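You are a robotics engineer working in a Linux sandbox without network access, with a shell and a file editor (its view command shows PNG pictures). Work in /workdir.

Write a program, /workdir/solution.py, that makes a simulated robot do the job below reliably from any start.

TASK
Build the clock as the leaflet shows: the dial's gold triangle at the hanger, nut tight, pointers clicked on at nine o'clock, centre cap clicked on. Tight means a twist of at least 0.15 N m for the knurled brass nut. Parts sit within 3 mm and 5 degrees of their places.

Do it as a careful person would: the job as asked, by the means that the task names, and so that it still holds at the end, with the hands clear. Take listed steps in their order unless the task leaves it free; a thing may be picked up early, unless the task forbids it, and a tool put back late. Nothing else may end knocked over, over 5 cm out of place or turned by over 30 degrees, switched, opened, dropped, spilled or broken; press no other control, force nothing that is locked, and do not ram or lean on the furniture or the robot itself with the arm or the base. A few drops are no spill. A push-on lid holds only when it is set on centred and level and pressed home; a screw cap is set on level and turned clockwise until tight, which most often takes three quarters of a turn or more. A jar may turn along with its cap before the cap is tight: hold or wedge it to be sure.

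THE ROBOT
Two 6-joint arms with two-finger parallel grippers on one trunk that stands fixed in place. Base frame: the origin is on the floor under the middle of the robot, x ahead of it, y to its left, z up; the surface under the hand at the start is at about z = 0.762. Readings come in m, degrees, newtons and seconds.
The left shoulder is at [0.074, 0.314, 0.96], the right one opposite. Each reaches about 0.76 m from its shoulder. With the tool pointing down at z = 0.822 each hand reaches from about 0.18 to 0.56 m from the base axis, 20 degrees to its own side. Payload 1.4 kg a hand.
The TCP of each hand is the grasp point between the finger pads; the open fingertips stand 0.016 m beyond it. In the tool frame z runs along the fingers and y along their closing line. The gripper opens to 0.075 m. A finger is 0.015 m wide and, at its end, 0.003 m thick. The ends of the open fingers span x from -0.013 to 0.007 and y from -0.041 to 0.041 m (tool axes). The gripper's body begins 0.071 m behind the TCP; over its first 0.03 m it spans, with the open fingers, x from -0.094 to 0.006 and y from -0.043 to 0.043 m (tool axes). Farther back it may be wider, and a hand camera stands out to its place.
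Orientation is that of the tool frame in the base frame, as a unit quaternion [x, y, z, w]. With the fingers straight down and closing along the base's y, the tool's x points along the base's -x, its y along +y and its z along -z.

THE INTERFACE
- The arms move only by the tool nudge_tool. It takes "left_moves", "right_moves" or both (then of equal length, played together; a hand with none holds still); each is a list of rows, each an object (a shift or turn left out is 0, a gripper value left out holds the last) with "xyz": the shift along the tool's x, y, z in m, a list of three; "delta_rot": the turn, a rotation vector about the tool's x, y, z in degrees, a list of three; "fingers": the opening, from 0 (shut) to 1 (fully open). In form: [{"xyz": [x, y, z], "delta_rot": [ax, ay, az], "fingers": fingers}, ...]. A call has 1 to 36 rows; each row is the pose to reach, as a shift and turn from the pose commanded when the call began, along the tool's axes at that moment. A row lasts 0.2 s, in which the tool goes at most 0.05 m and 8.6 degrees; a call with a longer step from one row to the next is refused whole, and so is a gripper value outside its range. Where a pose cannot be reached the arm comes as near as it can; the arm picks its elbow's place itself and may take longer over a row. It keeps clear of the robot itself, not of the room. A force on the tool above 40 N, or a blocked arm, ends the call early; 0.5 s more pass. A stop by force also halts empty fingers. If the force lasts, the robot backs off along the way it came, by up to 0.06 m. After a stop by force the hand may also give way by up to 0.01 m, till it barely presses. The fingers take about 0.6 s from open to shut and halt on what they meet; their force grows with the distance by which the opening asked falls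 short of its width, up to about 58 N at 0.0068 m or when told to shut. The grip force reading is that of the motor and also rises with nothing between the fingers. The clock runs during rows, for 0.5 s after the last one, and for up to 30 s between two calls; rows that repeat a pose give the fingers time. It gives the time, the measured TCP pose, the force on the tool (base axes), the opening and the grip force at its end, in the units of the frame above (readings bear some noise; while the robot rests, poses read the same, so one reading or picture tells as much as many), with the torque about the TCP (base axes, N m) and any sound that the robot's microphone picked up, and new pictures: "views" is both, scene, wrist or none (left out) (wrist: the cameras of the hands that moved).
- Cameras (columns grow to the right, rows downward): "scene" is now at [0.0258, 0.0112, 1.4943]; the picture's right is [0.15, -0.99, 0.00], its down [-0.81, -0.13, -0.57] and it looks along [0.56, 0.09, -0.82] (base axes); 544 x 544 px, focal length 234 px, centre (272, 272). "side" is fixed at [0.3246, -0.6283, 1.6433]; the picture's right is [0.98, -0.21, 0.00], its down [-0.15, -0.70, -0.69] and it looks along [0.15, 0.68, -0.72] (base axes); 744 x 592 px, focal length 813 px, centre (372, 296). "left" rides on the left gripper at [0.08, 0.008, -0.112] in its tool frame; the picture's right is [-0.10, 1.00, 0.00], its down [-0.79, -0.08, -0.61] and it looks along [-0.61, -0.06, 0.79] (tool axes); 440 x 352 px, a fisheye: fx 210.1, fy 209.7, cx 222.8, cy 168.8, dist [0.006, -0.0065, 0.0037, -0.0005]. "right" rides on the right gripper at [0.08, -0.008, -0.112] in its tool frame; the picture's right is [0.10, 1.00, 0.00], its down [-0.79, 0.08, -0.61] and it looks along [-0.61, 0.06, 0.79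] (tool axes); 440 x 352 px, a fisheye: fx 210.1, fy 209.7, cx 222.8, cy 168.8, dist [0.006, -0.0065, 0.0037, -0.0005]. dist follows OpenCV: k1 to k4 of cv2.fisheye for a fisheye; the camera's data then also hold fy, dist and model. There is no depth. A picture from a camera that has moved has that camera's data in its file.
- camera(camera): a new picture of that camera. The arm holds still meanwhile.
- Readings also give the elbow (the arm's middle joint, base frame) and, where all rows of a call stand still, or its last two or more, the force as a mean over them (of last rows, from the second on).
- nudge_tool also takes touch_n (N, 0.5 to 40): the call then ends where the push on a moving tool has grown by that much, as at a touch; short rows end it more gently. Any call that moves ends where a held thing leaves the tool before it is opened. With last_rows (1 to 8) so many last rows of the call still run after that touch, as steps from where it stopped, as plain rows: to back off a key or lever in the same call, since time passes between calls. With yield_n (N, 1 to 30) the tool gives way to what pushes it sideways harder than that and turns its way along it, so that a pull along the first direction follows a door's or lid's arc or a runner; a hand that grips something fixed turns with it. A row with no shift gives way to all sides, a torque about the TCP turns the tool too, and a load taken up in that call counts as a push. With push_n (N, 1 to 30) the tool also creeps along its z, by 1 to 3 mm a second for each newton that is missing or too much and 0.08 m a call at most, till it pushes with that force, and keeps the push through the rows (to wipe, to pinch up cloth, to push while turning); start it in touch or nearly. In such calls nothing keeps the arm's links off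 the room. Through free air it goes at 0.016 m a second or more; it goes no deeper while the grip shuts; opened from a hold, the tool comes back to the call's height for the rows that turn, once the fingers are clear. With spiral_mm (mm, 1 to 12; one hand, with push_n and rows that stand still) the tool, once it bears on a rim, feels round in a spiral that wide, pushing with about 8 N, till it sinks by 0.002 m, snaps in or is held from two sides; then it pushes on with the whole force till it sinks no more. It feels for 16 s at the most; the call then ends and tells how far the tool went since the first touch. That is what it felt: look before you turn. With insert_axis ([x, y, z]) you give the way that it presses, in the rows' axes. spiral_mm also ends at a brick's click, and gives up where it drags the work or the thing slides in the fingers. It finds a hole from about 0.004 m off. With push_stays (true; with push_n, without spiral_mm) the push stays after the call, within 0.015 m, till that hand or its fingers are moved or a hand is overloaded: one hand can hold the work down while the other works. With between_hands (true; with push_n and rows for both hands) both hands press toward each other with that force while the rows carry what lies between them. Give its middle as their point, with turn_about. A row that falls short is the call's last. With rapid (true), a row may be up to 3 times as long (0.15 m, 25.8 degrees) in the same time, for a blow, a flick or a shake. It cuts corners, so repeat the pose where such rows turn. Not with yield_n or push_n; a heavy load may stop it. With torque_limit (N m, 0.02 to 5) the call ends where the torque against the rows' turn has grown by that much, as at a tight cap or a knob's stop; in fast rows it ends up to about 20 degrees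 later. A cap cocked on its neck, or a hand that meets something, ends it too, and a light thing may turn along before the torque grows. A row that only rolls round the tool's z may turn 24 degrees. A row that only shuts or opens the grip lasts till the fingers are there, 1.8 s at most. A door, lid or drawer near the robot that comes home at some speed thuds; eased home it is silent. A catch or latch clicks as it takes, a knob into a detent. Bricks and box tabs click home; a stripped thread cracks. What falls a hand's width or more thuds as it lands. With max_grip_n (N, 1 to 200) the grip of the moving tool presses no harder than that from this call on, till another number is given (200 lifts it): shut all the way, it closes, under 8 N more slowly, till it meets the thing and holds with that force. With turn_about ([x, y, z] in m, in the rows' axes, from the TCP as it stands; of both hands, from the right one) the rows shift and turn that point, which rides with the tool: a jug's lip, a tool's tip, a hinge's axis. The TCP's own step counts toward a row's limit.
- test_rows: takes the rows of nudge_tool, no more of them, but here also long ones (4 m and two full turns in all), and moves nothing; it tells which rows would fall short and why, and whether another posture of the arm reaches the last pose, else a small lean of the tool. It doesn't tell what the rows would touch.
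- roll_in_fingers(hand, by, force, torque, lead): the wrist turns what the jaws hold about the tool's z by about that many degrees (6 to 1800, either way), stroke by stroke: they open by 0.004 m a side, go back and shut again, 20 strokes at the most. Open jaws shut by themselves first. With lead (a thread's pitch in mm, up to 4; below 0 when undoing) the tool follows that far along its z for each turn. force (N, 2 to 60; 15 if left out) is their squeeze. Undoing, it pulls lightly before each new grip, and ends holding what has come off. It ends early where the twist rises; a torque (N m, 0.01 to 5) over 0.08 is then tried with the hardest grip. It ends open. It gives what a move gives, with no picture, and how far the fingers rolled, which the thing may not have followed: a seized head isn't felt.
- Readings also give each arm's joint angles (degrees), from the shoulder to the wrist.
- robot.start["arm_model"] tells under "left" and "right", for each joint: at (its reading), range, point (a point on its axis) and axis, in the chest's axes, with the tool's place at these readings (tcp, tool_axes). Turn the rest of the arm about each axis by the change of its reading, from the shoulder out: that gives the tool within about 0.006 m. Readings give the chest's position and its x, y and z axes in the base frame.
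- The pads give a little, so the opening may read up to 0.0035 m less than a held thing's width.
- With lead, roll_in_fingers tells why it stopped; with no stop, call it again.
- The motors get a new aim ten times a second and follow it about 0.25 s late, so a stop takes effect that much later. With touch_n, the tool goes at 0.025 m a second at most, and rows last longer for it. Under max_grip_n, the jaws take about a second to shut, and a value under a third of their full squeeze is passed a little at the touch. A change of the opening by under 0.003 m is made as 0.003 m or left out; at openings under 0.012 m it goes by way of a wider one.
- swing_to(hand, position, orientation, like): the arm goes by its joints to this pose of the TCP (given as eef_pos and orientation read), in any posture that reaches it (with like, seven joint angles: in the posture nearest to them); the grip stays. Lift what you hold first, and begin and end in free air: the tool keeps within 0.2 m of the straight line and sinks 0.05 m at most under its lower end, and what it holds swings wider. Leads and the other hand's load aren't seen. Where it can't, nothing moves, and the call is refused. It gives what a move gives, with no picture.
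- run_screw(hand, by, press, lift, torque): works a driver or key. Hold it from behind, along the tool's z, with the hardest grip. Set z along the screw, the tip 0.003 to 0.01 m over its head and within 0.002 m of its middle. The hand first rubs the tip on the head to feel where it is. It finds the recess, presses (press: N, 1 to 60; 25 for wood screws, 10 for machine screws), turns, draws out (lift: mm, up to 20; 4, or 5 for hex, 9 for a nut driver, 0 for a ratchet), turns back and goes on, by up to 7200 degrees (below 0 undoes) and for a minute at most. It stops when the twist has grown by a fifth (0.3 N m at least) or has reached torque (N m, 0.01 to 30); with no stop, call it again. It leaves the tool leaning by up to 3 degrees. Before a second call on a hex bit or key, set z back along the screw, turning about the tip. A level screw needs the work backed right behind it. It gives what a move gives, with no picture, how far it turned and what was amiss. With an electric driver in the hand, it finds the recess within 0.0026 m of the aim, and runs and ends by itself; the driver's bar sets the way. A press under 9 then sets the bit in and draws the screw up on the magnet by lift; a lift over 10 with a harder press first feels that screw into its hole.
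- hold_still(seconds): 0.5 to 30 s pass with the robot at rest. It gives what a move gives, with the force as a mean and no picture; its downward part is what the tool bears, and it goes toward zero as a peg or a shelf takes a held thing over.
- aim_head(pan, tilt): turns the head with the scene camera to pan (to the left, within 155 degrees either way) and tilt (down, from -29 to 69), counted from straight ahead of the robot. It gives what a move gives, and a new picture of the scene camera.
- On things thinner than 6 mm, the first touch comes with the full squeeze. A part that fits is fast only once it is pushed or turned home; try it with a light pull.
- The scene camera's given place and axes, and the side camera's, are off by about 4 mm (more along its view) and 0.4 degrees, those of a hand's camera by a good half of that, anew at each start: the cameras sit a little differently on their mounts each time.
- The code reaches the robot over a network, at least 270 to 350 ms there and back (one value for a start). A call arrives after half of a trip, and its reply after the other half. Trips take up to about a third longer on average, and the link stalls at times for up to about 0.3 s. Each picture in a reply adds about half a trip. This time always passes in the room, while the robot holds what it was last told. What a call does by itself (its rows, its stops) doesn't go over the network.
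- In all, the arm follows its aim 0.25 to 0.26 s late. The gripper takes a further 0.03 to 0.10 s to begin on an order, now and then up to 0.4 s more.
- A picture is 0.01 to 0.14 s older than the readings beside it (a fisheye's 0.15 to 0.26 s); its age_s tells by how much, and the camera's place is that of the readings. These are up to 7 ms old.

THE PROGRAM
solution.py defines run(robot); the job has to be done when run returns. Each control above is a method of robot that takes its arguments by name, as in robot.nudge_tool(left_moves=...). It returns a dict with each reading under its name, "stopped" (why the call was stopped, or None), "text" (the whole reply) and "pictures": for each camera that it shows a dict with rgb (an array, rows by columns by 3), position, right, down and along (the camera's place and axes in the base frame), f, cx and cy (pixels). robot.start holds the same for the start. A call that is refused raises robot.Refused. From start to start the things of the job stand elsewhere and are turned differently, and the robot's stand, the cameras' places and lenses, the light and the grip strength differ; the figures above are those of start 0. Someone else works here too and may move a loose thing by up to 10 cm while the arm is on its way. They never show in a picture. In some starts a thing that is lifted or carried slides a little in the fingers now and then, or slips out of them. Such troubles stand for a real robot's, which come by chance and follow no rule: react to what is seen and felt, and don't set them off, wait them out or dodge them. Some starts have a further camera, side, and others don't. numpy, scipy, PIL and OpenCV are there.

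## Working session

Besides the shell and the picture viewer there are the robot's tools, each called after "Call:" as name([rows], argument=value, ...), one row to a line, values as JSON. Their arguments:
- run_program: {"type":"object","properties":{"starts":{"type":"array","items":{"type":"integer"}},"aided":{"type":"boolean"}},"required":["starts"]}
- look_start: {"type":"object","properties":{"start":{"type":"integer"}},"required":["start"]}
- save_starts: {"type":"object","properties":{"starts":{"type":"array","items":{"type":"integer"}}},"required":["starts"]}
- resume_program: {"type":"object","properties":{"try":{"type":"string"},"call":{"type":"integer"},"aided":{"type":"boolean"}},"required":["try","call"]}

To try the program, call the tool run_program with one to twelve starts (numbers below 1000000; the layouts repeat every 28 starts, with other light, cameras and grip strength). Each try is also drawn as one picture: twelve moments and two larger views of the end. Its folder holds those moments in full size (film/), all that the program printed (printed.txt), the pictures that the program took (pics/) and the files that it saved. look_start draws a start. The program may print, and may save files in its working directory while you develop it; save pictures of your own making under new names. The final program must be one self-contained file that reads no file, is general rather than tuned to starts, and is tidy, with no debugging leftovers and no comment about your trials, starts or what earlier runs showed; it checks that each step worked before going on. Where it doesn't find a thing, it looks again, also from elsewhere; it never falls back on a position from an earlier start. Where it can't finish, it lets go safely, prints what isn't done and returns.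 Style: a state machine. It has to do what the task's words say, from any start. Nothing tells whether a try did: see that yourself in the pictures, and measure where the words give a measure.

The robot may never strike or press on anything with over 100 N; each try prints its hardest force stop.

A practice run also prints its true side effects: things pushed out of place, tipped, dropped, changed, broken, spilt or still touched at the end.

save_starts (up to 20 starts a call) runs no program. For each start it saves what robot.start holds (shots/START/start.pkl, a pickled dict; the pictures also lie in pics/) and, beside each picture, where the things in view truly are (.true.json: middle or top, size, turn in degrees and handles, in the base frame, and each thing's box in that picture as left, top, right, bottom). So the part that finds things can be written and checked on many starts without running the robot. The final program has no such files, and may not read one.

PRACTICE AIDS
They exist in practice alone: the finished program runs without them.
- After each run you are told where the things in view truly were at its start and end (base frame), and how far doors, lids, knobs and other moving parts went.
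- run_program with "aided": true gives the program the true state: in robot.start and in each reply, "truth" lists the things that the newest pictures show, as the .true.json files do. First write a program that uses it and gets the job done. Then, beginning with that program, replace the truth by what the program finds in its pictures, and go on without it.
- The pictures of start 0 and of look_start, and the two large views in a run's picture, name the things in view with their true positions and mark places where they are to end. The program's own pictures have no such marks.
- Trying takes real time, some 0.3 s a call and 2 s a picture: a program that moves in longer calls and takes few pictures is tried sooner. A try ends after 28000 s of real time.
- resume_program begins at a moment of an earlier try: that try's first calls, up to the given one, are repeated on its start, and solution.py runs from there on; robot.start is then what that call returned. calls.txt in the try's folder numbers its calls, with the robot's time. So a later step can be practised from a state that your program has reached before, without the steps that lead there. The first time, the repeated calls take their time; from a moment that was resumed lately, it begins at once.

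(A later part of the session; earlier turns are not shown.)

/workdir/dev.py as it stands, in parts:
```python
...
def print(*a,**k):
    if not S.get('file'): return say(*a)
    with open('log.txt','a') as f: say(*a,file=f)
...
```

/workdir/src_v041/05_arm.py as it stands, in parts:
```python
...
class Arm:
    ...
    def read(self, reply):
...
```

```bash
cd /workdir && sed -n 1,175p runs/041_start0/log.txt | cut -c1-170
```

```text
== survey_washer call 0 pics 0 t 0 real 0
   found dial board [529.  427.  748.5] -15
   found pointer board [ 529.  -116.   748.5] 0
   found clock [532. 166. 818.] 0
== calibrate_washer call 1 pics 1 t 1.3 real 2
== fetch_washer call 11 pics 3 t 27.1 real 18
   plan left [ 43.   26.    7.3 -15.9]
   plan left [ 43.   26.    7.3 -15.9]
   sight 13 l dial  0.90 n238 jump [-3.9  3.6  3.5 -0.1 -1.1 -1.1]
   plan left [ 43.   26.    7.  -15.9]
   sight 15 l dial  0.91 n286 jump [ 0.3 -0.2  0.2  0.1 -0.  -0.1]
      shown 0.86
   sight 17 l dial  0.88 n288 jump [-0.9 -0.5 -0.  -0.2  0.3 -0.1]
      shown 0.77
   sight 19 l dial  0.89 n295 jump [-0.  -0.5  0.7 -0.1 -0.  -0.1]
      shown 0.88
      pulse 21 want [-1.   0.4 -3. ] got [-1.4  1.4 -2.4] kick [ 83 310 174 100 241 180] 0.91
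      pulse 23 want [ 0.  -0.6 -2.2] got [-0.8 -0.1 -3.1] kick [ 83 310 176 108 234 180] 0.90
      pulse 25 want [ 0.7 -0.5  0.5] got [ 0.8 -1.1  1.2] kick [ 83 306 187 101 234 180] 0.92
   servo 3 err [-1.2  0.6 -4.8] -> [ 0.1  0.3 -0.5] J3 116
   measure 29 washer 0.77 n30 d [ 0.  -0.2 -0.3  0.3 -0.6 -0.1] at [-71.1 181.6 -37.3] hd -14.2 sl 0.6 k 4
      T brass washer [459. 347. 782.] yaw -104.0 tilt 1 [0.781, 0.783]
== INHAND washer call 29 t 56.9
   HEARD 33 thud
   DROPPED washer ('C', -0.03, 0.13, 0, 0.1) roll 0 at [501.6 296.2 837.3]
washer: emulated drop
== recover_washer call 35 pics 12 t 70.3 real 64
   found dial board [526.  427.  748.5] -14
== search_washer call 40 pics 13 t 79.9 real 70
   sight 42 l clock 0.88 n137 jump [ 1.9  4.7  0.5  0.6 -0.1  0.2]
   leads 43 2
      lead 0.68 [493.9 296.  740. ] | m21 s1.00 hd2 sl4
      lead 0.62 [493.4 294.5 740. ] | m20 s1.00 hd2 sl4
      T brass washer [493. 294. 741.] yaw -109.0 tilt 0 [0.74, 0.742]
   sight 45 l dial  0.83 n157 jump [-1.8 -7.4 -0.2  1.6  0.8  1.4]
   leads 48 2
      lead 0.81 [494.2 297.1 741. ] | m35 s1.00 hd2 sl5
      lead 0.79 [494.2 297.1 741. ] | m35 s1.00 hd2 sl5
      T brass washer [493. 294. 741.] yaw -109.0 tilt 0 [0.74, 0.742]
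   sight 51 l dial  0.88 n210 jump [-2.8  0.9 -0.6 -0.9 -0.3 -1.6]
   leads 54 2
      lead 0.77 [494.7 295.  741. ] | m29 s1.00 hd-2 sl1
      lead 0.73 [493.8 295.5 740.3] | m29 s1.00 hd-4 sl2
      T brass washer [493. 294. 741.] yaw -109.0 tilt 0 [0.74, 0.742]
      fuse m60 s1.00 [496.4 297.3 738.8] hd-2 sl3 gap [ 0.5  1.1 -0.2  4.2  4.2  3.5]
   FOUND washer [496.4 297.3 741. ] hd -2 sl 0 on dial board astray True
== fetch_washer call 54 pics 21 t 101.9 real 87
   plan left [ 36.8  26.   -0.4 -16.3]
   plan left [ 36.8  26.   -0.4 -16.3]
   sight 57 l dial  0.88 n184 jump [ 0.9  1.5 -2.2  0.9 -0.4 -0.1]
   plan left [ 36.5  26.   -0.4 -16.2]
   measure 60 washer 1.00 n33 d [ 7.4 -1.2 -9.3 -2.4  0.8 -2.3] at [-25.8 133.7 -86.8] hd -5.0 sl 2.5
      T brass washer [493. 294. 741.] yaw -109.0 tilt 0 [0.74, 0.742]
   measure 63 washer 0.89 n38 d [ 1.9 -0.1  0.   0.1  0.1 -4.2] at [-23.9 133.6 -86.8] hd -9.3 sl 2.5
      T brass washer [493. 294. 741.] yaw -109.0 tilt 0 [0.74, 0.742]
   measure 66 washer 0.87 n39 d [-0.8 -0.8  0.   0.1 -0.   1.8] at [-24.7 132.8 -86.8] hd -7.5 sl 2.4
      T brass washer [493. 294. 741.] yaw -109.0 tilt 0 [0.74, 0.742]
   measure 68 washer 0.87 n39 d [0.2 1.9 0.  0.1 0.  2.8] at [-24.5 134.6 -86.8] hd -4.7 sl 2.3
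      T brass washer [493. 294. 741.] yaw -109.0 tilt 0 [0.74, 0.742]
      pulse 68 want [-3.  -0.6 -3. ] got [ 0.2 -0.2  0.2] kick [ 83 306 187 105 250 212] 0.87
   measure 70 washer 0.85 n39 d [-0.2 -0.1  0.   0.1 -0.1  1.1] at [-24.9 132.7 -86.8] hd -3.6 sl 2.2
      T brass washer [493. 294. 741.] yaw -109.0 tilt 0 [0.74, 0.742]
      pulse 70 want [-3.  -0.4 -3. ] got [ 0.3 -0.1 -0.1] kick [ 83 306 187 111 266 243] 0.85
   measure 72 washer 0.90 n39 d [-0.3 -2.4  0.   0.1  0.   3.4] at [-25.  130.4 -86.8] hd -0.2 sl 2.1
      T brass washer [493. 294. 741.] yaw -109.0 tilt 0 [0.74, 0.742]
      pulse 72 want [-3.  -0.3 -3. ] got [ 0.1 -0.2  0.1] kick [ 83 306 187 112 282 275] 0.90
   measure 74 washer 0.85 n39 d [0.1 2.7 0.  0.1 0.  4.2] at [-24.5 135.5 -86.7] hd 4.0 sl 2.1
      T brass washer [493. 294. 741.] yaw -109.0 tilt 0 [0.74, 0.742]
      pulse 74 want [-3.  -0.1 -3. ] got [0.1 0.2 0. ] kick [ 83 306 187 112 298 307] 0.85
   measure 76 washer 0.85 n39 d [ 0.4 -2.7  0.   0.   0.   2. ] at [-24.4 130.1 -86.7] hd 6.0 sl 2.0
      T brass washer [493. 294. 741.] yaw -109.0 tilt 0 [0.74, 0.742]
      pulse 76 want [-3.  -0.3 -3. ] got [-0.3 -0.6  0. ] kick [ 83 306 187 108 314 326] 0.85
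   measure 78 washer 0.82 n39 d [-0.3  0.   0.   0.  -0.1 -1.1] at [-25.  132.8 -86.7] hd 4.9 sl 2.0
      T brass washer [493. 294. 741.] yaw -109.0 tilt 0 [0.74, 0.742]
      pulse 78 want [-3.  0. -3.] got [0.1 0.1 0. ] kick [ 83 306 187 108 330 357] 0.82
   measure 80 washer 0.82 n39 d [ 0.1 -0.3  0.   0.  -0.   1.8] at [-24.6 132.5 -86.7] hd 6.7 sl 1.9
      T brass washer [493. 294. 741.] yaw -109.0 tilt 0 [0.74, 0.742]
      pulse 80 want [-3.  0. -3.] got [-0.1 -0.2 -0.1] kick [ 83 306 187 108 346 389] 0.82
   measure 82 washer 0.87 n39 d [-0.4  0.2  0.   0.1  0.   5.1] at [-25.1 133.  -86.7] hd 11.8 sl 1.9
      T brass washer [493. 294. 741.] yaw -109.0 tilt 0 [0.74, 0.742]
      pulse 82 want [-3.  0. -3.] got [ 0.1  0.1 -0.1] kick [ 83 306 187 108 362 396] 0.87
   measure 84 washer 0.92 n39 d [-0.2  0.2  0.   0.1 -0.  -2.7] at [-24.9 132.9 -86.7] hd 9.0 sl 1.8
      T brass washer [493. 294. 741.] yaw -109.0 tilt 0 [0.74, 0.742]
      pulse 84 want [-3.  0. -3.] got [ 0.2  0.1 -0. ] kick [ 83 306 187 108 378 396] 0.92
   measure 86 washer 0.82 n39 d [ 0.2  0.6  0.   0.1 -0.  -0. ] at [-24.5 133.4 -86.7] hd 9.0 sl 1.7
      T brass washer [493. 294. 741.] yaw -109.0 tilt 0 [0.74, 0.742]
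      pulse 86 want [-3. -0. -3.] got [-0.2 -0.   0.1] kick [ 83 306 187 108 384 396] 0.82
   measure 88 washer 0.82 n39 d [-0.1 -0.2  0.   0.   0.  -0.8] at [-24.8 132.6 -86.6] hd 8.2 sl 1.7
      T brass washer [493. 294. 741.] yaw -109.0 tilt 0 [0.74, 0.742]
      pulse 88 want [-3.  0. -3.] got [ 0.2 -0.3 -0.1] kick [ 83 306 187 108 384 396] 0.82
   measure 90 washer 0.85 n39 d [-0.1  0.2  0.   0.1 -0.  -1.8] at [-24.8 133.  -86.6] hd 6.5 sl 1.6
      T brass washer [493. 294. 741.] yaw -109.0 tilt 0 [0.74, 0.742]
      pulse 90 want [-3.   0.1 -3. ] got [ 0.1  0.3 -0. ] kick [ 83 306 187 108 384 396] 0.85
   measure 92 washer 0.85 n39 d [ 0.1 -1.   0.   0.1 -0.   0.4] at [-24.6 131.8 -86.6] hd 6.9 sl 1.6
      T brass washer [493. 294. 741.] yaw -109.0 tilt 0 [0.74, 0.742]
      pulse 92 want [-3. -0. -3.] got [-0.  -0.2  0. ] kick [ 83 306 187 108 384 396] 0.85
   measure 94 washer 0.85 n39 d [-0.1  1.8  0.   0.1 -0.   1.3] at [-24.8 134.6 -86.6] hd 8.2 sl 1.5
      T brass washer [493. 294. 741.] yaw -109.0 tilt 0 [0.74, 0.742]
      pulse 94 want [-3.  0. -3.] got [ 0.2  0.2 -0. ] kick [ 83 306 187 108 384 396] 0.85
   measure 96 washer 0.90 n39 d [-0.1 -1.   0.   0.1 -0.1 -0. ] at [-24.8 131.8 -86.6] hd 8.2 sl 1.4
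      T brass washer [493. 294. 741.] yaw -109.0 tilt 0 [0.74, 0.742]
      pulse 96 want [-3. -0. -3.] got [-0.1  0.1  0. ] kick [ 83 306 187 108 384 396] 0.90
   measure 98 washer 0.85 n40 d [ 0.1  1.8  0.   0.1 -0.   4.8] at [-24.6 134.6 -86.6] hd 13.0 sl 1.3
      T brass washer [493. 294. 741.] yaw -109.0 tilt 0 [0.74, 0.742]
      pulse 98 want [-3. -0. -3.] got [ 0.1 -0.2  0. ] kick [ 83 306 187 108 384 396] 0.85
   measure 100 washer 0.90 n40 d [-0.  -2.9  0.   0.1 -0.  -0.1] at [-24.8 129.8 -86.6] hd 12.9 sl 1.3
      T brass washer [493. 294. 741.] yaw -109.0 tilt 0 [0.74, 0.742]
      pulse 100 want [-3. -0. -3.] got [-0.  -0.1  0. ] kick [ 83 306 187 108 384 396] 0.90
   measure 102 washer 0.90 n40 d [-0.1  1.7  0.   0.  -0.   1.9] at [-24.8 134.4 -86.5] hd 14.8 sl 1.2
      T brass washer [493. 294. 741.] yaw -109.0 tilt 0 [0.74, 0.742]
      pulse 102 want [-3.  0. -3.] got [ 0.1  0.1 -0. ] kick [ 83 306 187 108 384 396] 0.90
   measure 104 washer 0.85 n40 d [0.1 1.1 0.  0.1 0.  1.3] at [-24.6 133.9 -86.5] hd 16.1 sl 1.2
      T brass washer [493. 294. 741.] yaw -109.0 tilt 0 [0.74, 0.742]
      pulse 104 want [-3. -0. -3.] got [-0.1 -0.2 -0. ] kick [ 83 306 187 108 384 396] 0.85
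   measure 106 washer 0.90 n40 d [-0.  -0.5  0.   0.1  0.  -0.5] at [-24.8 132.3 -86.5] hd 15.6 sl 1.1
      T brass washer [493. 294. 741.] yaw -109.0 tilt 0 [0.74, 0.742]
      pulse 106 want [-3.  0. -3.] got [0.  0.1 0. ] kick [ 83 306 187 108 384 396] 0.90
   measure 108 washer 0.95 n40 d [-0.1 -2.3  0.   0.   0.  -0.7] at [-24.9 130.5 -86.5] hd 14.9 sl 1.1
      T brass washer [493. 294. 741.] yaw -109.0 tilt 0 [0.74, 0.742]
      pulse 108 want [-3. -0. -3.] got [ 0.1  0.1 -0. ] kick [ 83 306 187 108 384 396] 0.95
   measure 110 washer 0.93 n40 d [-0.1  1.4  0.   0.  -0.  -0.3] at [-24.8 134.2 -86.5] hd 14.6 sl 1.0
      T brass washer [493. 294. 741.] yaw -109.0 tilt 0 [0.74, 0.742]
      pulse 110 want [-3. -0. -3.] got [ 0.1 -0.  -0.1] kick [ 83 306 187 108 384 396] 0.93
   measure 112 washer 0.93 n40 d [0.3 1.8 0.  0.  0.  0.5] at [-24.3 134.5 -86.5] hd 15.1 sl 1.0
      T brass washer [493. 294. 741.] yaw -109.0 tilt 0 [0.74, 0.742]
      pulse 112 want [-3. -0. -3.] got [-0.  0. -0.] kick [ 83 306 187 108 384 396] 0.93
   measure 114 washer 0.93 n40 d [-0.5 -3.3  0.   0.1  0.   0.2] at [-25.2 129.5 -86.5] hd 15.3 sl 0.9
      T brass washer [493. 294. 741.] yaw -109.0 tilt 0 [0.74, 0.742]
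      pulse 114 want [-3. -0. -3.] got [0.1 0.1 0.1] kick [ 83 306 187 108 384 396] 0.93
   measure 116 washer 0.93 n40 d [ 0.2  2.4  0.   0.1 -0.   0.5] at [-24.5 135.2 -86.5] hd 15.7 sl 0.8
      T brass washer [493. 294. 741.] yaw -109.0 tilt 0 [0.74, 0.742]
      pulse 116 want [-3.  -0.1 -3. ] got [ 0. -0.  0.] kick [ 83 306 187 108 384 396] 0.93
   servo 25 err [ -4.7  -0.8 -17.8] -> [ -6.3  -0.3 -17.8] J3 104
washer: the left hand does not settle in its place
== recover_washer call 116 pics 53 t 171.8 real 215
   found dial board [529.  427.  748.5] -14
== search_washer call 123 pics 54 t 187.7 real 231
   sight 125 l dial  0.91 n284 jump [-2.1  3.1  1.4 -0.2 -0.4 -1. ]
   leads 126 2
      lead 0.63 [492.7 293.3 740. ] | m21 s1.00 hd0 sl2
      lead 0.58 [492.8 293.1 740. ] | m21 s1.00 hd0 sl2
      T brass washer [493. 294. 741.] yaw -109.0 tilt 0 [0.74, 0.742]
   sight 128 l clock 0.86 n154 jump [ 0.1  0.1 -2.2  0.6  0.3 -0. ]
   sight 130 l clock 0.55 n47 jump [-0.7  1.4 -5.8 -2.3 -1.5 -0. ]
   leads 131 2
      lead 0.77 [489.2 297.3 741. ] | m30 s0.97 hd6 sl3
      lead 0.73 [488.7 297.6 740.4] | m31 s0.97 hd-13 sl5
      T brass washer [493. 294. 741.] yaw -109.0 tilt 0 [0.74, 0.742]
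   sight 134 l dial  0.86 n154 jump [ 1.6 -1.6  4.7  1.4  1.7  0.2]
   leads 137 2
      lead 0.82 [494.9 293.2 741. ] | m34 s1.00 hd0 sl2
      lead 0.79 [494.2 294.  740.4] | m34 s1.00 hd1 sl1
      T brass washer [493. 294. 741.] yaw -109.0 tilt 0 [0.74, 0.742]
      fuse m58 s0.98 [494.6 294.8 738.3] hd4 sl2 gap [-5.   2.6 -0.1  3.1 -0.9  5.5]
   FOUND washer [494.6 294.8 741. ] hd 4 sl 0 on dial board astray True
== fetch_washer call 137 pics 62 t 209.7 real 250
   plan left [ 21.   38.   -0.7 -16.2]
   plan left [ 21.   38.   -0.7 -16.2]
   sight 140 l dial  0.83 n178 jump [-3.9 -0.1 -0.5  0.3 -0.6 -0.5]
   plan left [ 20.9  36.   -4.7 -16.2]
   measure 143 washer 1.00 n33 d [ 9.2 -1.1 -6.5  1.6 -0.1 -0.6] at [-25.6 131.1 -84.3] hd 3.0 sl 1.6
      T brass washer [493. 294. 741.] yaw -109.0 tilt 0 [0.74, 0.742]
   measure 146 washer 0.95 n37 d [ 2.1  0.1 -0.   0.1  0.3 -1.8] at [-23.5 131.2 -84.3] hd 1.2 sl 1.7
      T brass washer [493. 294. 741.] yaw -109.0 tilt 0 [0.74, 0.742]
   measure 149 washer 1.00 n38 d [-0.1 -0.9 -0.   0.1  0.3 -1.9] at [-23.6 130.3 -84.3] hd -0.8 sl 1.8
      T brass washer [493. 294. 741.] yaw -109.0 tilt 0 [0.74, 0.742]
   measure 151 washer 0.97 n38 d [ 0.7  0.4 -0.   0.   0.3 -0.3] at [-22.9 130.6 -84.3] hd -1.1 sl 1.9
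      T brass washer [493. 294. 741.] yaw -109.0 tilt 0 [0.74, 0.742]
      pulse 151 want [-3.  -0.5 -3. ] got [-0.   0.2  0.3] kick [ 83 306 187 108 384 396] 0.97
   measure 153 washer 0.97 n38 d [-0.1 -1.7 -0.   0.   0.3  1.3] at [-23.7 128.6 -84.4] hd 0.2 sl 2.0
      T brass washer [493. 294. 741.] yaw -109.0 tilt 0 [0.74, 0.742]
      pulse 153 want [-3.  -0.7 -3. ] got [ 0.1 -0.1 -0. ] kick [ 83 306 187 115 384 396] 0.97
   measure 155 washer 0.97 n38 d [ 0.2  1.1 -0.  -0.   0.2  5.8] at [-23.4 131.4 -84.4] hd 5.9 sl 2.2
      T brass washer [493. 294. 741.] yaw -109.0 tilt 0 [0.74, 0.742]
      pulse 155 want [-3.  -0.6 -3. ] got [ 0.1 -0.  -0.1] kick [ 83 306 187 120 384 396] 0.97
```

```bash
cd /workdir && cat > lg.py <<'EOF'
import sys,re
# compact log: lg.py file [from to]
L=open(sys.argv[1]).read().split('\n'); a,b=(int(sys.argv[2]),int(sys.argv[3])) if len(sys.argv)>2 else (0,10**9)
np_=0; nm=0; lastT=None
for i,l in enumerate(L):
    if not a<=i<b: continue
    s=l.strip()
    if s.startswith('=='): np_=nm=0
    if s.startswith('pulse'):
        np_+=1
        if np_>2: continue
    if s.startswith('measure'):
        nm+=1
        if np_>0 and 'servo' not in L[i-1] and 'servo' not in L[i-2]: continue
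    if s.startswith('T '):
        if s==lastT: continue
        lastT=s
    if s.startswith(('plan','found','shown','dial ','press','stroke')) and '-v' not in sys.argv: 
        if not s.startswith('plan') or L[i-1].strip()==s: continue
    if s.startswith('sight') and float(s.split()[4])>.6: continue
    if s.startswith('lead ') and L[i-1].strip().startswith('lead '): continue
    print(i,re.sub(r'  +',' ',s)[:150])
EOF
python3 lg.py runs/041_start0/log.txt 290 820
```

```text
290 measure 244 washer 1.00 n39 d [-0. -1.7 0. -0. 0.1 0.9] at [-26.9 129.6 -85.6] hd 27.3 sl 2.3
291 T brass washer [493. 294. 741.] yaw -109.0 tilt 0 [0.74, 0.742]
292 pulse 244 want [-3. -0.2 -3. ] got [ 0.2 -0.1 -0.1] kick [ 87 306 187 153 384 396] 1.00
295 pulse 246 want [-3. -0.1 -3. ] got [-0.3 -0.1 0.1] kick [ 87 306 187 153 384 396] 0.97
350 servo 25 err [-10.4 -0.2 -14. ] -> [-14.7 -0.4 -14.3] J3 116
351 washer: the left hand does not settle in its place
352 GAVE UP washer
353 == fetch_cap call 282 pics 135 t 396.0 real 551
354 plan left [ 43. 26. -38.8 -16.2]
355 plan right [15.5 50. 31.4 44.5]
356 plan left [ 43. 26. -38.8 -16.2]
358 plan left [ 43. 26. -38.5 -16.1]
365 pulse 293 want [ 0.4 -1.1 -3. ] got [-0.3 -5.9 -5. ] kick [106 306 179 111 374 396] 0.98
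366 pulse 295 want [0.7 3. 1.2] got [-0.4 4.5 -0.1] kick [ 88 319 187 111 374 396] 0.99
372 servo 7 err [ 0.6 -1.3 -3.6] -> [-0.4 0.3 0.5] J3 64
373 measure 309 cap 1.00 n18 d [-0.3 -0.3 0.2 -2.6 -3.5 -0.1] at [ -47.6 -207.6 -35.1] hd -2.1 sl 3.3 k 1
374 T s centre cap [484. -47. 785.] yaw -92.0 tilt 1 [0.779, 0.79]
375 == INHAND cap call 309 t 434.2
376 DROPPED cap ('B', 0, 0, 85, 0.05) roll 85 at [ 537.3 -123.7 823.8]
377 cap: emulated drop
378 == recover_cap call 315 pics 148 t 451.9 real 609
380 == search_cap call 320 pics 149 t 465.1 real 617
382 leads 323 2
383 lead 0.68 [490.8 -96.4 755. ] | m6 s0.69 hd-0 sl1 | m8 s0.75 hd24 sl91 | m6 s0.69 hd24 sl92
385 T s centre cap [ 500. -104. 755.] yaw 21.0 tilt 88 [0.746, 0.764]
387 leads 328 3
388 lead 0.79 [ 493.4 -100.9 754.9] | m7 s0.63 hd6 sl2 | m14 s0.77 hd24 sl95 | m8 s0.65 hd21 sl87
393 leads 334 2
394 lead 0.92 [ 492.2 -100.4 753.7] | m21 s0.89 hd-0 sl0 | m27 s1.00 hd19 sl84 | m25 s0.96 hd17 sl95
397 fuse m27 s0.76 [490.7 -99.3 752.7] hd4 sl1 gap [ 3. -1. -0.6 -1. -1.6 5.9]
398 fuse m35 s0.88 [488.9 -95.5 756.2] hd22 sl90 gap [ 1.3 -0.6 0.9 9.6 5. 5.3]
399 fuse m30 s0.81 [ 490.6 -104.5 757.9] hd20 sl90 gap [ 2.3 -1. -1.4 7.4 1.1 4.1]
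400 FOUND cap [ 490.8 -100.1 754.9] hd 22 sl 90 on pointer board astray True
401 == fetch_cap call 334 pics 157 t 488.4 real 639
402 plan left [ 18. 44. 5.3 -16. ]
403 plan right [14.4 52. 21.5 44.3]
404 plan left [ 18. 44. 5.3 -16. ]
406 plan left [ 13. 44. 1.7 -16.3]
408 measure 341 cap 0.67 n15 d [ 9.7 0.6 -4.6 1.8 -0. 2.5] at [ -25.6 -261.5 -65.9] hd 24.3 sl 91.8
411 measure 344 cap 0.88 n17 d [ 4. -0.5 0. -0. -0. 12.3] at [ -21.5 -262.5 -65.8] hd 36.7 sl 91.8
414 measure 347 cap 0.72 n18 d [ 8.2 -0.3 0. -0. -0.1 4.6] at [ -13.2 -263.2 -65.6] hd 41.4 sl 91.8
416 pulse 349 want [ 3. 1.4 -2.6] got [ 2.6 0.7 -0.4] kick [ 89 377 231 111 380 396] 0.84
417 pulse 351 want [ 3. 0.7 -2.2] got [2.4 0.5 0.1] kick [ 89 377 247 111 384 396] 0.84
441 servo 25 err [ 9.3 1.6 -2.8] -> [-1.3 0.8 -2.3] J3 50
442 cap: the left hand does not settle in its place
443 == recover_cap call 397 pics 189 t 574.6 real 769
445 == search_cap call 404 pics 190 t 593.1 real 787
447 leads 407 2
448 lead 0.83 [ 504.4 -105.2 755.6] | m4 s0.62 hd-6 sl1 | m11 s0.87 hd4 sl89 | m11 s0.87 hd11 sl89
450 T s centre cap [ 502. -104. 755.] yaw 21.0 tilt 88 [0.746, 0.764]
452 leads 412 2
453 lead 0.85 [ 502.9 -107.8 755.9] | m7 s0.63 hd1 sl4 | m21 s0.89 hd23 sl89 | m16 s0.81 hd23 sl92
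457 leads 418 2
458 lead 0.85 [ 504.1 -107. 754.8] | m11 s0.70 hd1 sl2 | m18 s0.85 hd15 sl86 | m14 s0.77 hd13 sl94
461 fuse m17 s0.67 [ 502.2 -104.4 752. ] hd1 sl2 gap [ 0.4 -1.5 -0. -5.5 -2.7 0. ]
462 fuse m36 s0.87 [ 501.2 -100.3 754.4] hd19 sl88 gap [-1.7 0.3 1. 2.8 1.4 8.1]
463 fuse m26 s0.79 [ 503.5 -108.2 755. ] hd18 sl93 gap [ 1.2 0.6 -1.3 2.6 -0.6 10.3]
464 FOUND cap [ 502.8 -105. 755.6] hd 19 sl 88 on pointer board astray True
465 == fetch_cap call 418 pics 198 t 616.6 real 804
466 plan left [ 9.2 44. 5.8 -16.4]
467 plan right [15.3 46. 20.4 44.2]
469 plan right [14.8 48. 20.3 44.2]
471 measure 424 cap 0.72 n29 d [-0.4 -1.3 -0.1 -0.8 -0.3 -8.2] at [ -33.3 -262.2 -61.8] hd 10.4 sl 86.8
474 measure 427 cap 0.81 n31 d [ 0.1 0.1 -0. 0. 0. -0.6] at [ -33.5 -262. -61.9] hd 9.7 sl 86.8
477 measure 430 cap 0.81 n32 d [-0.5 -0.2 -0. 0. 0. 0.7] at [ -34.2 -262.1 -62. ] hd 10.4 sl 86.8
479 pulse 432 want [-2.3 0.3 -3. ] got [-0.9 0.5 -0.8] kick [ 95 310 160 98 254 188] 0.86
480 pulse 434 want [-1.4 0. -3. ] got [-1. -0.1 -2.1] kick [ 95 310 160 98 255 188] 0.83
483 servo 4 err [-2.5 0.5 -5.9] -> [0.1 0.1 0.2] J3 124
484 measure 442 cap 0.67 n15 d [ 0.3 -0.5 0.4 0.6 0.1 -0.2] at [ -35.2 -263.2 -32.9] hd 20.3 sl 87.2 k 4
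485 T s centre cap [ 501. -105. 783.] yaw 21.0 tilt 91 [0.774, 0.792]
486 == thread_cap call 442 pics 211 t 650.5 real 834
487 == lay_out_cap call 442 pics 211 t 650.5 real 834
489 == search_cap call 454 pics 214 t 675.0 real 863
491 leads 457 2
492 lead 0.88 [ 480. -120.3 755.2] | m15 s1.00 hd1 sl0 | m11 s0.87 hd27 sl91 | m10 s0.86 hd18 sl88
494 T s centre cap [ 485. -118. 755.] yaw -145.0 tilt 88 [0.746, 0.764]
496 leads 462 2
497 lead 0.91 [ 480.5 -120.5 754.7] | m23 s0.93 hd-4 sl2 | m27 s1.00 hd-66 sl91 | m27 s1.00 hd30 sl85
501 leads 468 2
502 lead 0.76 [ 479. -121. 755.9] | m8 s0.64 hd-6 sl4 | m8 s0.65 hd32 sl89 | m10 s0.69 hd25 sl89
505 fuse m30 s0.78 [ 481. -123.5 751.8] hd-5 sl2 gap [ 0.9 -1. 0.1 -3.2 -2.6 1.5]
506 fuse m-131 s0.00 [ 479.7 -119.1 757.4] hd-7 sl94 gap [ 7.6 -3.9 -0.6 1.5 0.2 -98.1]
507 fuse m35 s0.85 [ 482.1 -127. 755.7] hd27 sl87 gap [ 1.5 0.2 -1. 3.4 2.9 5. ]
508 FOUND cap [ 481. -123.5 754. ] hd -5 sl 0 on pointer board astray True
509 == fetch_cap call 468 pics 222 t 696.8 real 883
510 plan left [ 32. 34. -45.2 -16.8]
511 plan right [18.2 46. 22.7 44.1]
512 plan left [ 32. 34. -45.2 -16.8]
514 plan left [ 32. 34. -45.2 -16.9]
516 measure 475 cap 0.73 n26 d [ 0.7 -1.5 1.3 1.1 -2.2 -1.3] at [ -47.1 -283.2 -66.6] hd -5.5 sl 2.4
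519 measure 478 cap 0.79 n29 d [ 0.3 -0.2 0. -0. -0. 1.3] at [ -46.5 -283.5 -66.6] hd -4.2 sl 2.5
522 measure 481 cap 0.63 n30 d [ 0. 0.6 -0. 0. 0. -0.9] at [ -46.2 -283. -66.6] hd -5.0 sl 2.5
524 pulse 483 want [-1.6 -0.2 -3. ] got [-7.1 0. -8.3] kick [ 48 377 80 104 371 312] 0.95
525 pulse 485 want [ 3. -0.2 2. ] got [ 2.7 -3.5 6.5] kick [ 48 358 113 78 371 312] 0.96
533 servo 9 err [-1.8 -0.4 -6.1] -> [ 0.7 -0.3 0.1] J3 56
534 measure 503 cap 0.69 n16 d [ 1. 0.9 0.1 0.6 -2. -0.5] at [ -47.6 -279.8 -47.5] hd -5.5 sl 4.2 k 4
535 T s centre cap [ 483. -116. 775.] yaw -138.0 tilt 88 [0.766, 0.783]
536 == INHAND cap call 503 t 750.2
537 HEARD 507 thud
538 DROPPED cap ('C', -0.06, 0.11, 30, 0.1) roll 30 at [469.7 265.2 835.9]
539 cap: emulated drop
540 == recover_cap call 509 pics 240 t 766.6 real 957
542 == search_cap call 514 pics 241 t 776.1 real 965
544 leads 517 2
545 lead 0.64 [431.2 308.3 745.4] | m13 s0.93 hd-1 sl0 | m5 s0.67 hd-4 sl88 | m1 s0.53 hd-7 sl92
547 T s centre cap [429. 313. 746.] yaw 44.0 tilt 105 [0.736, 0.756]
549 leads 522 3
550 lead 0.81 [429.7 309.7 745.7] | m18 s0.85 hd2 sl4 | m15 s0.80 hd-57 sl89 | m15 s0.80 hd28 sl87
555 leads 528 2
556 lead 0.60 [433.9 308.7 746.4] | m-8 s0.30 hd-1 sl1 | m-1 s0.48 hd29 sl89 | m1 s0.52 hd29 sl90
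559 fuse m8 s0.57 [430.8 311.9 743.6] hd0 sl2 gap [-2.6 -2.2 0.4 -2.9 2.4 3.5]
560 fuse m-129 s0.00 [434.9 316.5 743.6] hd-6 sl90 gap [ 4.7 -1.5 -0.6 0.4 -0.4 -86.4]
561 fuse m14 s0.66 [436.2 307.2 741.6] hd28 sl89 gap [ 2.9 3.9 -1.1 1.9 2.3 -1.3]
563 leads 533 0
566 leads 538 0
568 + 539 left hand out of reach, approached as far as the arm can row 11 (row 11: the arm would meet the robot's body; short by 0.015 m and 1.0 degrees)
570 leads 543 2
571 lead 0.70 [431.5 309. 746.8] | m14 s0.94 hd1 sl1 | m7 s0.73 hd-3 sl92 | m7 s0.73 hd-24 sl90
575 leads 546 3
576 lead 0.58 [433.5 309.5 746.6] | m-2 s0.43 hd0 sl0 | m-3 s0.38 hd39 sl90 | m3 s0.62 hd15 sl89
581 leads 551 0
584 leads 555 0
586 cap: it cannot be found
587 == recover_cap call 555 pics 262 t 848.7 real 1036
589 == search_cap call 560 pics 263 t 860.7 real 1047
591 leads 563 2
592 lead 0.70 [434. 308.8 747. ] | m11 s0.82 hd-2 sl1 | m10 s0.81 hd2 sl94 | m11 s0.87 hd-35 sl91
596 leads 568 2
597 lead 0.86 [429.3 309.4 745.7] | m24 s0.96 hd-9 sl2 | m20 s0.88 hd-69 sl88 | m26 s1.00 hd-62 sl93
601 leads 574 3
602 lead 0.76 [431.9 314.2 745.9] | m10 s0.71 hd3 sl3 | m10 s0.71 hd37 sl95 | m11 s0.74 hd43 sl88
606 fuse m32 s0.83 [433.3 310.9 741.5] hd-2 sl1 gap [ -0.2 0.3 -0.7 4.6 1.3 -11.8]
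607 fuse m-176 s0.00 [434.7 316.3 745. ] hd-9 sl95 gap [ 6.7 -0.9 -1.2 -7. 1.8 -106.1]
608 fuse m-183 s0.00 [434.2 304. 742.3] hd-22 sl83 gap [ -7.6 2.1 1.4 -4.9 1.5 -104.6]
609 FOUND cap [433.3 310.9 745. ] hd -2 sl 0 on dial board astray True
610 == fetch_cap call 574 pics 271 t 882.7 real 1072
611 plan left [ 36. 26. 1.7 -17. ]
614 plan left [ 36. 26. 1.7 -17. ]
615 measure 580 cap 0.59 n22 d [ 1.6 0.9 1.2 2.1 -0.6 -2.1] at [-98.1 155.5 -75.6] hd -3.9 sl 2.2
617 measure 583 cap 0.77 n26 d [-1.3 -0.6 -0. -0. 0. -0.6] at [-99.4 154.9 -75.6] hd -4.5 sl 2.1
619 measure 586 cap 0.84 n25 d [ 0.8 -0.2 0. -0. -0. 0.7] at [-98.6 154.7 -75.6] hd -3.8 sl 2.1
621 measure 588 cap 0.96 n26 d [-0.3 -0.1 -0. -0. 0. -0.1] at [-98.8 154.6 -75.6] hd -3.9 sl 2.1
623 pulse 588 want [ 0.5 -0.9 -3. ] got [ 0.4 -0.2 -0.3] kick [ 48 345 189 96 367 282] 0.96
626 pulse 590 want [ 0.1 -0.7 -3. ] got [ 0.2 -0.1 -0. ] kick [ 48 345 218 106 384 282] 0.89
696 servo 25 err [ 0.8 -1.1 -5.9] -> [-3.3 -0. -5. ] J3 125
697 cap: the left hand does not settle in its place
698 == recover_cap call 636 pics 303 t 955.3 real 1233
700 == search_cap call 643 pics 304 t 970.6 real 1252
702 leads 646 2
703 lead 0.66 [428.4 309.2 745.4] | m11 s0.87 hd1 sl1 | m2 s0.57 hd-5 sl91 | m0 s0.50 hd-9 sl89
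707 leads 651 2
708 lead 0.83 [428.2 308.9 745.6] | m18 s0.85 hd0 sl0 | m22 s0.92 hd-61 sl89 | m18 s0.85 hd42 sl89
712 leads 657 2
713 lead 0.74 [430.2 313.5 745.9] | m7 s0.64 hd7 sl1 | m11 s0.74 hd34 sl96 | m7 s0.65 hd37 sl84
716 fuse m24 s0.74 [432.6 311.1 741.1] hd5 sl1 gap [-2.3 0.4 0.5 1.1 0.7 -6.5]
717 fuse m-124 s0.00 [431.6 317. 745.8] hd4 sl97 gap [ 4.4 -1.4 -1.3 -8.2 1.8 -94.9]
718 fuse m24 s0.75 [434.7 307.9 744.6] hd40 sl87 gap [ 0. 0.7 -1.2 -3.6 -2.4 4.5]
719 FOUND cap [432.6 311.1 745. ] hd 5 sl 0 on dial board astray True
720 == fetch_cap call 657 pics 312 t 992.7 real 1271
721 plan left [ 43. 26. 1.7 -17. ]
724 plan left [ 43. 26. 1.7 -17. ]
725 measure 663 cap 0.71 n24 d [ 8. 0. -6.5 2.1 -0.6 -2. ] at [-92.2 154.8 -83.3] hd 3.8 sl 2.2
727 measure 666 cap 0.62 n29 d [ 2.9 -1.2 0. -0. -0. -2.3] at [-89.3 153.7 -83.2] hd 1.5 sl 2.1
729 measure 669 cap 0.73 n30 d [-0.4 0.4 0. 0. -0. -6. ] at [-89.7 154. -83.2] hd -4.5 sl 2.1
731 measure 671 cap 0.59 n29 d [ 0.4 0.5 0. -0. -0. -1.3] at [-89.3 154.5 -83.2] hd -5.8 sl 2.2
733 pulse 671 want [-3. 0. -3.] got [-0.1 -0.3 0.1] kick [ 48 345 327 159 384 396] 0.59
736 pulse 673 want [-3. 0.1 -3. ] got [-0.2 -0. -0. ] kick [ 48 345 327 159 384 396] 0.66
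806 servo 25 err [ -4.1 0.1 -14.2] -> [ -6.3 0.3 -14.3] J3 121
807 cap: the left hand does not settle in its place
808 GAVE UP cap
809 == give_up_cap call 719 pics 344 t 1068.5 real 1441
810 == finish_cap call 723 pics 344 t 1077.7 real 1454
811 == report_cap call 724 pics 344 t 1081.1 real 1460
812 Not done: the cap is not fitted.
813 END call 724 pics 344 real 1460 cpu 64
814 
```

```bash
cd /workdir
python3 lg.py runs/041_start1/log.txt | grep -v "^[0-9]* sight" | head -150
```

```text
0 == survey_hour call 0 pics 0 t 0 real 0
4 == calibrate_hour call 1 pics 1 t 1.2 real 3
5 == fetch_hour call 11 pics 3 t 26.9 real 18
6 plan right [31.7 32. 49.4 46.4]
8 plan right [32.8 30. 49.4 46.1]
15 pulse 21 want [ 1.7 0. -3. ] got [ 0.2 0.4 -2.4] kick [ 95 310 178 107 241 180] 0.97
16 pulse 23 want [ 1.5 -0.1 -0.9] got [ 1.3 -0.8 0.3] kick [ 95 310 172 109 251 180] 0.97
22 servo 7 err [ 2. 0.1 -3.5] -> [-0.5 0.1 -0. ] J3 60
23 measure 37 hour pointer 1.00 n41 d [ 0.2 -0.2 0.1 0.1 -1. 0.5] at [ 58.7 -316.8 -42.6] hd 93.7 sl 1.1 k 1
24 T hour pointer [ 596. -338. 778.] yaw -85.0 tilt 2 [0.774, 0.782]
25 == INHAND hour pointer call 37 t 63.6
26 DROPPED hour pointer ('B', 0, 0.03, 85, 0.05) roll 85 at [ 540.8 -264.6 835.1]
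27 hour pointer: emulated drop
28 == recover_hour call 43 pics 16 t 82.2 real 74
30 == search_hour call 48 pics 17 t 92.9 real 81
32 leads 51 3
33 lead 0.80 [ 534.8 -230.9 756.4] | m31 s0.94 hd-35 sl2 | m38 s1.00 hd-37 sl83 | m24 s0.83 hd-32 sl95 | m32 s0.94 hd-35 sl175
36 T hour pointer [ 546. -229. 751.] yaw 147.0 tilt 173 [0.745, 0.758]
38 leads 56 3
39 lead 0.86 [ 538.3 -228.7 751.6] | m47 s0.91 hd-35 sl3 | m36 s0.81 hd-37 sl74 | m10 s0.59 hd-32 sl96 | m58 s1.00 hd-35 sl175
44 leads 62 2
45 lead 0.85 [ 538. -228.1 750.9] | m36 s0.76 hd-36 sl3 | m64 s0.97 hd-36 sl90 | m29 s0.70 hd-30 sl89 | m68 s0.99 hd-37 sl177
48 fuse m82 s0.83 [ 526.3 -221.7 750.9] hd-35 sl2 gap [ 1.3 -1.1 0.6 -1.7 1.7 1.4]
49 fuse m83 s0.89 [ 527.6 -219.8 754.7] hd-37 sl83 gap [ -1.5 1.6 1.6 -13.3 8.9 0.5]
50 fuse m34 s0.65 [ 524.8 -224.6 754.5] hd-31 sl93 gap [ 0.6 2.9 1. -6.2 3.5 -1.9]
51 fuse m124 s0.99 [ 526.4 -221.9 757.2] hd-35 sl175 gap [ 1.1 -0.6 0.6 -0.2 2.3 2.2]
52 FOUND hour pointer [ 526.1 -221.7 752.6] hd -35 sl 175 on pointer board astray True
53 == fetch_hour call 62 pics 25 t 123.5 real 120
54 plan right [ 33.6 28. -58.5 58.5]
56 plan right [ 33.5 28. -58.5 58.5]
58 measure 68 hour pointer 0.96 n55 d [ 1.6 -1.1 -1.2 0.5 -0. 2. ] at [ -4.6 -178.8 -63.4] hd -33.2 sl 175.0
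61 measure 71 hour pointer 0.92 n53 d [-0. -1.1 0. -0.1 0. -0.2] at [ -5.1 -179.8 -63.3] hd -33.3 sl 175.0
64 measure 74 hour pointer 0.89 n53 d [-0.1 -0.3 0. -0.2 -0. 0.1] at [ -5.4 -180.2 -63.3] hd -33.1 sl 175.1
66 pulse 76 want [ 0.4 -1.3 -3. ] got [ 0.4 -1.6 -3.1] kick [112 310 175 103 291 180] 0.98
67 pulse 78 want [ 0.1 0. -1.6] got [ 0.5 1.6 -1.2] kick [112 310 145 103 290 180] 0.98
69 servo 3 err [ 0.7 -1.5 -4.8] -> [-0.3 -0.6 -0.5] J3 83
70 measure 84 hour pointer 1.00 n29 d [ 0.5 0.4 1.3 4.1 -2.6 -5.9] at [ -7.9 -180.3 -36. ] hd -38.7 sl 172.9 k 1
71 T hour pointer [ 543. -231. 777.] yaw 141.0 tilt 171 [0.769, 0.784]
72 == thread_hour call 84 pics 37 t 166.9 real 165
73 == lay_out_hour call 84 pics 37 t 166.9 real 165
75 == search_hour call 96 pics 40 t 192.4 real 194
77 leads 99 2
78 lead 0.71 [ 468.9 -274.2 752. ] | m29 s0.97 hd9 sl0 | m-4 s0.43 hd0 sl85 | m0 s0.50 hd16 sl89 | m32 s1.00 hd9 sl174
80 T hour pointer [ 482. -271. 751.] yaw -171.0 tilt 173 [0.745, 0.758]
82 leads 104 5
83 lead 0.85 [ 468.8 -273.9 752. ] | m54 s0.98 hd9 sl1 | m-8 s0.43 hd7 sl109 | m-4 s0.47 hd16 sl70 | m53 s0.96 hd9 sl174
89 leads 110 2
90 lead 0.84 [ 470. -273.2 752. ] | m51 s0.93 hd8 sl3 | m17 s0.64 hd5 sl72 | m3 s0.53 hd10 sl98 | m57 s0.97 hd8 sl174
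93 fuse m104 s0.96 [ 455.9 -275.9 750.6] hd9 sl2 gap [-0.5 -0.8 0. 1.2 1. 0.1]
94 fuse m-74 s0.00 [ 455. -273.4 755.1] hd6 sl89 gap [-1.2 2.6 1.4 37.3 6.4 -0.5]
95 fuse m-55 s0.00 [ 455.5 -279.1 755.6] hd13 sl84 gap [-2.8 2. 0.9 27.3 4.2 4.9]
96 fuse m109 s0.97 [ 456.1 -275.8 757. ] hd9 sl174 gap [-0.9 -0.2 0.5 -0.1 0.9 0.4]
97 FOUND hour pointer [ 455.9 -275.9 752. ] hd 9 sl 0 on pointer board astray True
98 == fetch_hour call 110 pics 48 t 224.9 real 233
99 plan right [ 43.5 26. -36.5 44.9]
101 plan right [ 42.6 26. -36.5 44.9]
103 measure 116 hour pointer 0.00 n0 d [ 6. -5.5 -7.7 -1. 0.5 0.3] at [ -70.3 -237.5 -76.8] hd 8.9 sl 1.1
106 measure 119 hour pointer 0.84 n55 d [ 1.3 -1.1 0. -0. -0. -2. ] at [ -74.9 -233.2 -69. ] hd 6.6 sl 0.1
109 measure 122 hour pointer 0.92 n49 d [ 0.4 -0.1 -0. -0.1 0.1 -1.7] at [ -74.5 -233.3 -69. ] hd 4.8 sl 0.1
111 pulse 124 want [ 0.1 -0. -3. ] got [-0.7 -0.9 -4.7] kick [112 310 143 103 278 183] 0.89
112 pulse 126 want [0.8 0.6 1.2] got [0.3 0.3 0.6] kick [112 311 153 103 278 183] 0.92
114 servo 3 err [ 0.3 -0.1 -3.3] -> [0.5 0.2 0.3] J3 115
115 measure 132 hour pointer 0.96 n28 d [ 0.3 0.4 1.7 2. 0.5 -21.3] at [ -74.3 -233.4 -39.7] hd -16.7 sl 2.1 k 28
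116 T hour pointer [ 483. -279. 778.] yaw 166.0 tilt 174 [0.772, 0.785]
117 == INHAND hour pointer call 132 t 265.3
118 HEARD 136 thud
119 DROPPED hour pointer ('C', -0.03, 0.12, 0, 0.1) roll 0 at [ 502.8 -164.3 840.4]
120 hour pointer: emulated drop
121 == recover_hour call 138 pics 60 t 280.5 real 288
123 == search_hour call 143 pics 61 t 290.6 real 295
125 leads 146 2
126 lead 0.85 [ 516.2 -165.4 742.2] | m32 s1.00 hd42 sl2 | m3 s0.56 hd40 sl96 | m11 s0.69 hd41 sl83 | m30 s1.00 hd41 sl173
128 T hour pointer [ 529. -156. 742.] yaw -138.0 tilt 173 [0.736, 0.749]
130 leads 151 6
131 lead 0.57 [479. 143.8 745.9] | m3 s0.42 hd-16 sl1 | m-3 s0.41 hd-17 sl91 | m-4 s0.36 hd-6 sl89 | m10 s0.86 hd-21 sl175
137 leads 157 3
138 lead 0.74 [ 517.5 -163.6 742.9] | m39 s0.98 hd41 sl1 | m0 s0.50 hd28 sl82 | m-3 s0.47 hd35 sl98 | m38 s0.95 hd41 sl173
142 fuse m-3839 s0.00 [ 499.4 -186. 752.1] hd98 sl39 gap [ -1.3 -3.6 -1.2 -12.4 -6.2 149.5]
143 fuse m-45 s0.00 [ 496.2 -174.1 749.2] hd26 sl91 gap [-19.9 -4.4 2.7 12.4 5.1 -3.4]
144 fuse m-49 s0.00 [ 499.8 -179.1 748.3] hd34 sl91 gap [-18.4 -3.3 2.8 10.6 4.3 -1.6]
145 fuse m-4009 s0.00 [ 497.3 -183. 759.8] hd98 sl138 gap [ -2.8 -3.1 -1.6 -8.9 -8.5 150.3]
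147 leads 161 2
148 lead 0.84 [ 517.7 -163.3 742.2] | m27 s1.00 hd41 sl2 | m-1 s0.48 hd23 sl89 | m-5 s0.40 hd53 sl86 | m25 s1.00 hd41 sl174
152 leads 164 4
153 lead 0.86 [ 516. -165. 742.2] | m32 s0.92 hd42 sl3 | m22 s0.79 hd39 sl100 | m31 s0.94 hd45 sl77 | m38 s0.97 hd41 sl175
159 leads 169 2
160 lead 0.84 [ 515.9 -165.2 742.6] | m38 s0.97 hd42 sl2 | m21 s0.77 hd39 sl101 | m31 s0.90 hd44 sl75 | m37 s1.00 hd42 sl175
164 leads 175 1
165 lead 0.47 [551.3 174.3 755.1] | m2 s0.54 hd16 sl6 | m-1 s0.49 hd-54 sl86 | m-5 s0.41 hd-42 sl91 | m-4 s0.43 hd20 sl169
168 leads 180 2
169 lead 0.81 [ 503.1 -167.4 751.7] | m10 s0.83 hd38 sl2 | m5 s0.67 hd39 sl92 | m7 s0.75 hd46 sl88 | m11 s0.92 hd42 sl176
173 leads 183 2
174 lead 0.85 [ 516.1 -165. 742.2] | m32 s0.97 hd41 sl2 | m22 s0.81 hd38 sl98 | m29 s0.91 hd43 sl81 | m34 s1.00 hd41 sl174
178 leads 186 3
179 lead 0.82 [ 519.1 -164. 742.2] | m24 s1.00 hd41 sl1 | m-4 s0.42 hd43 sl93 | m2 s0.54 hd48 sl83 | m21 s0.96 hd41 sl175
184 leads 191 3
185 lead 0.78 [ 515. -161.8 745.1] | m32 s0.94 hd42 sl1 | m17 s0.76 hd37 sl92 | m26 s0.84 hd43 sl90 | m32 s0.94 hd42 sl173
190 leads 195 3
191 lead 0.88 [ 518.1 -163.9 744.4] | m39 s0.98 hd41 sl2 | m-3 s0.47 hd36 sl103 | m3 s0.54 hd46 sl79 | m36 s0.95 hd41 sl175
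196 leads 200 3
197 lead 0.84 [ 512.6 -162.5 748.3] | m30 s0.94 hd42 sl1 | m18 s0.78 hd39 sl96 | m30 s0.94 hd44 sl82 | m29 s1.00 hd42 sl174
201 hour pointer: it cannot be found
202 == recover_hour call 200 pics 93 t 427.5 real 446
204 == search_hour call 205 pics 94 t 440.9 real 454
206 leads 208 2
207 lead 0.83 [ 516. -164.2 743.1] | m28 s1.00 hd41 sl1 | m14 s0.73 hd40 sl94 | m29 s1.00 hd45 sl82 | m29 s1.00 hd42 sl174
211 leads 213 3
212 lead 0.57 [ 477.6 -339.3 761.9] | m12 s0.88 hd-60 sl5 | m3 s0.58 hd-51 sl90 | m1 s0.53 hd-51 sl92 | m12 s0.83 hd-57 sl170
217 leads 217 2
218 lead 0.89 [ 519.1 -165.5 742.2] | m33 s1.00 hd41 sl1 | m3 s0.55 hd38 sl99 | m0 s0.50 hd45 sl78 | m30 s1.00 hd41 sl174
222 leads 220 2
223 lead 0.81 [ 516.3 -163.6 742.7] | m27 s0.91 hd42 sl3 | m21 s0.80 hd41 sl97 | m33 s1.00 hd43 sl85 | m37 s0.97 hd41 sl174
227 leads 223 0
230 leads 226 2
231 lead 0.82 [ 516.2 -165. 742.2] | m26 s0.91 hd43 sl3 | m20 s0.81 hd43 sl95 | m32 s0.97 hd43 sl88 | m31 s0.97 hd41 sl174
235 leads 229 3
236 lead 0.88 [ 519.5 -164.6 743.4] | m26 s0.96 hd41 sl1 | m11 s0.72 hd43 sl97 | m11 s0.69 hd47 sl82 | m27 s1.00 hd41 sl174
241 leads 234 2
242 lead 0.80 [ 516.1 -166.9 746.5] | m15 s0.94 hd20 sl4 | m12 s0.75 hd34 sl90 | m10 s0.73 hd40 sl88 | m22 s0.92 hd41 sl173
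246 leads 238 4
247 lead 0.87 [ 518.7 -166.2 742.2] | m41 s0.98 hd42 sl3 | m19 s0.70 hd39 sl107 | m22 s0.76 hd44 sl71 | m40 s1.00 hd42 sl176
253 leads 243 2
254 lead 0.76 [ 514.8 -163.5 743.5] | m22 s0.79 hd46 sl5 | m26 s0.82 hd42 sl89 | m22 s0.81 hd43 sl92 | m31 s0.92 hd42 sl174
258 leads 249 2
259 lead 0.81 [ 516.8 -164.2 742.2] | m35 s0.93 hd42 sl3 | m22 s0.79 hd39 sl98 | m33 s0.95 hd45 sl83 | m33 s0.92 hd42 sl175
262 hour pointer: it cannot be found
263 == recover_hour call 249 pics 120 t 538.4 real 563
265 == search_hour call 254 pics 121 t 553.7 real 572
267 leads 257 3
268 lead 0.86 [ 517.1 -163. 743.1] | m28 s0.94 hd41 sl1 | m11 s0.68 hd40 sl97 | m14 s0.73 hd46 sl80 | m31 s1.00 hd41 sl175
273 leads 262 3
274 lead 0.52 [ 477.1 -337.1 763.1] | m11 s0.79 hd-61 sl7 | m2 s0.54 hd-48 sl88 | m3 s0.57 hd-50 sl91 | m13 s0.81 hd-59 sl167
279 leads 268 3
280 lead 0.66 [ 514.3 -166.3 745.3] | m35 s0.95 hd40 sl1 | m7 s0.57 hd-156 sl98 | m-5 s0.45 hd-152 sl86 | m41 s0.98 hd41 sl173
284 fuse m-4227 s0.00 [ 509.4 -176.1 742.7] hd107 sl29 gap [ 3.5 1.3 -4.1 -7.5 -1.5 153.8]
285 fuse m-4529 s0.00 [ 494.5 -184.8 763.8] hd128 sl61 gap [ -31. -3.6 2.3 -0.3 -7.3 -178.3]
286 fuse m-4409 s0.00 [ 495. -179.6 765.9] hd127 sl108 gap [ -20.1 -14.5 3.9 10.6 1.4 -161. ]
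287 fuse m-4442 s0.00 [ 508.2 -176.5 750.1] hd109 sl155 gap [ 2.6 2. -4. 3. 5.4 156.4]
289 leads 274 2
290 lead 0.84 [ 517.7 -164.4 742.8] | m31 s1.00 hd41 sl1 | m1 s0.52 hd24 sl89 | m-18 s0.20 hd47 sl85 | m30 s1.00 hd41 sl173
294 leads 278 2
295 lead 0.87 [ 518. -163.8 745.1] | m29 s1.00 hd41 sl0 | m-8 s0.36 hd42 sl96 | m3 s0.56 hd48 sl87 | m31 s1.00 hd41 sl174
299 leads 281 3
300 lead 0.85 [ 512.9 -162. 748. ] | m30 s0.94 hd42 sl2 | m21 s0.80 hd39 sl95 | m34 s1.00 hd43 sl82 | m33 s0.97 hd42 sl174
306 leads 287 2
307 lead 0.48 [478.1 42.8 742.9] | m15 s0.64 hd-13 sl5 | m-1 s0.49 hd-12 sl90 | m3 s0.53 hd-0 sl93 | m-15 s0.38 hd8 sl177
311 leads 293 3
312 lead 0.65 [ 516.1 -168.4 742.6] | m23 s0.87 hd41 sl6 | m-2 s0.46 hd-123 sl89 | m4 s0.58 hd-115 sl90 | m17 s0.77 hd51 sl176
317 leads 298 0
320 leads 301 2
```

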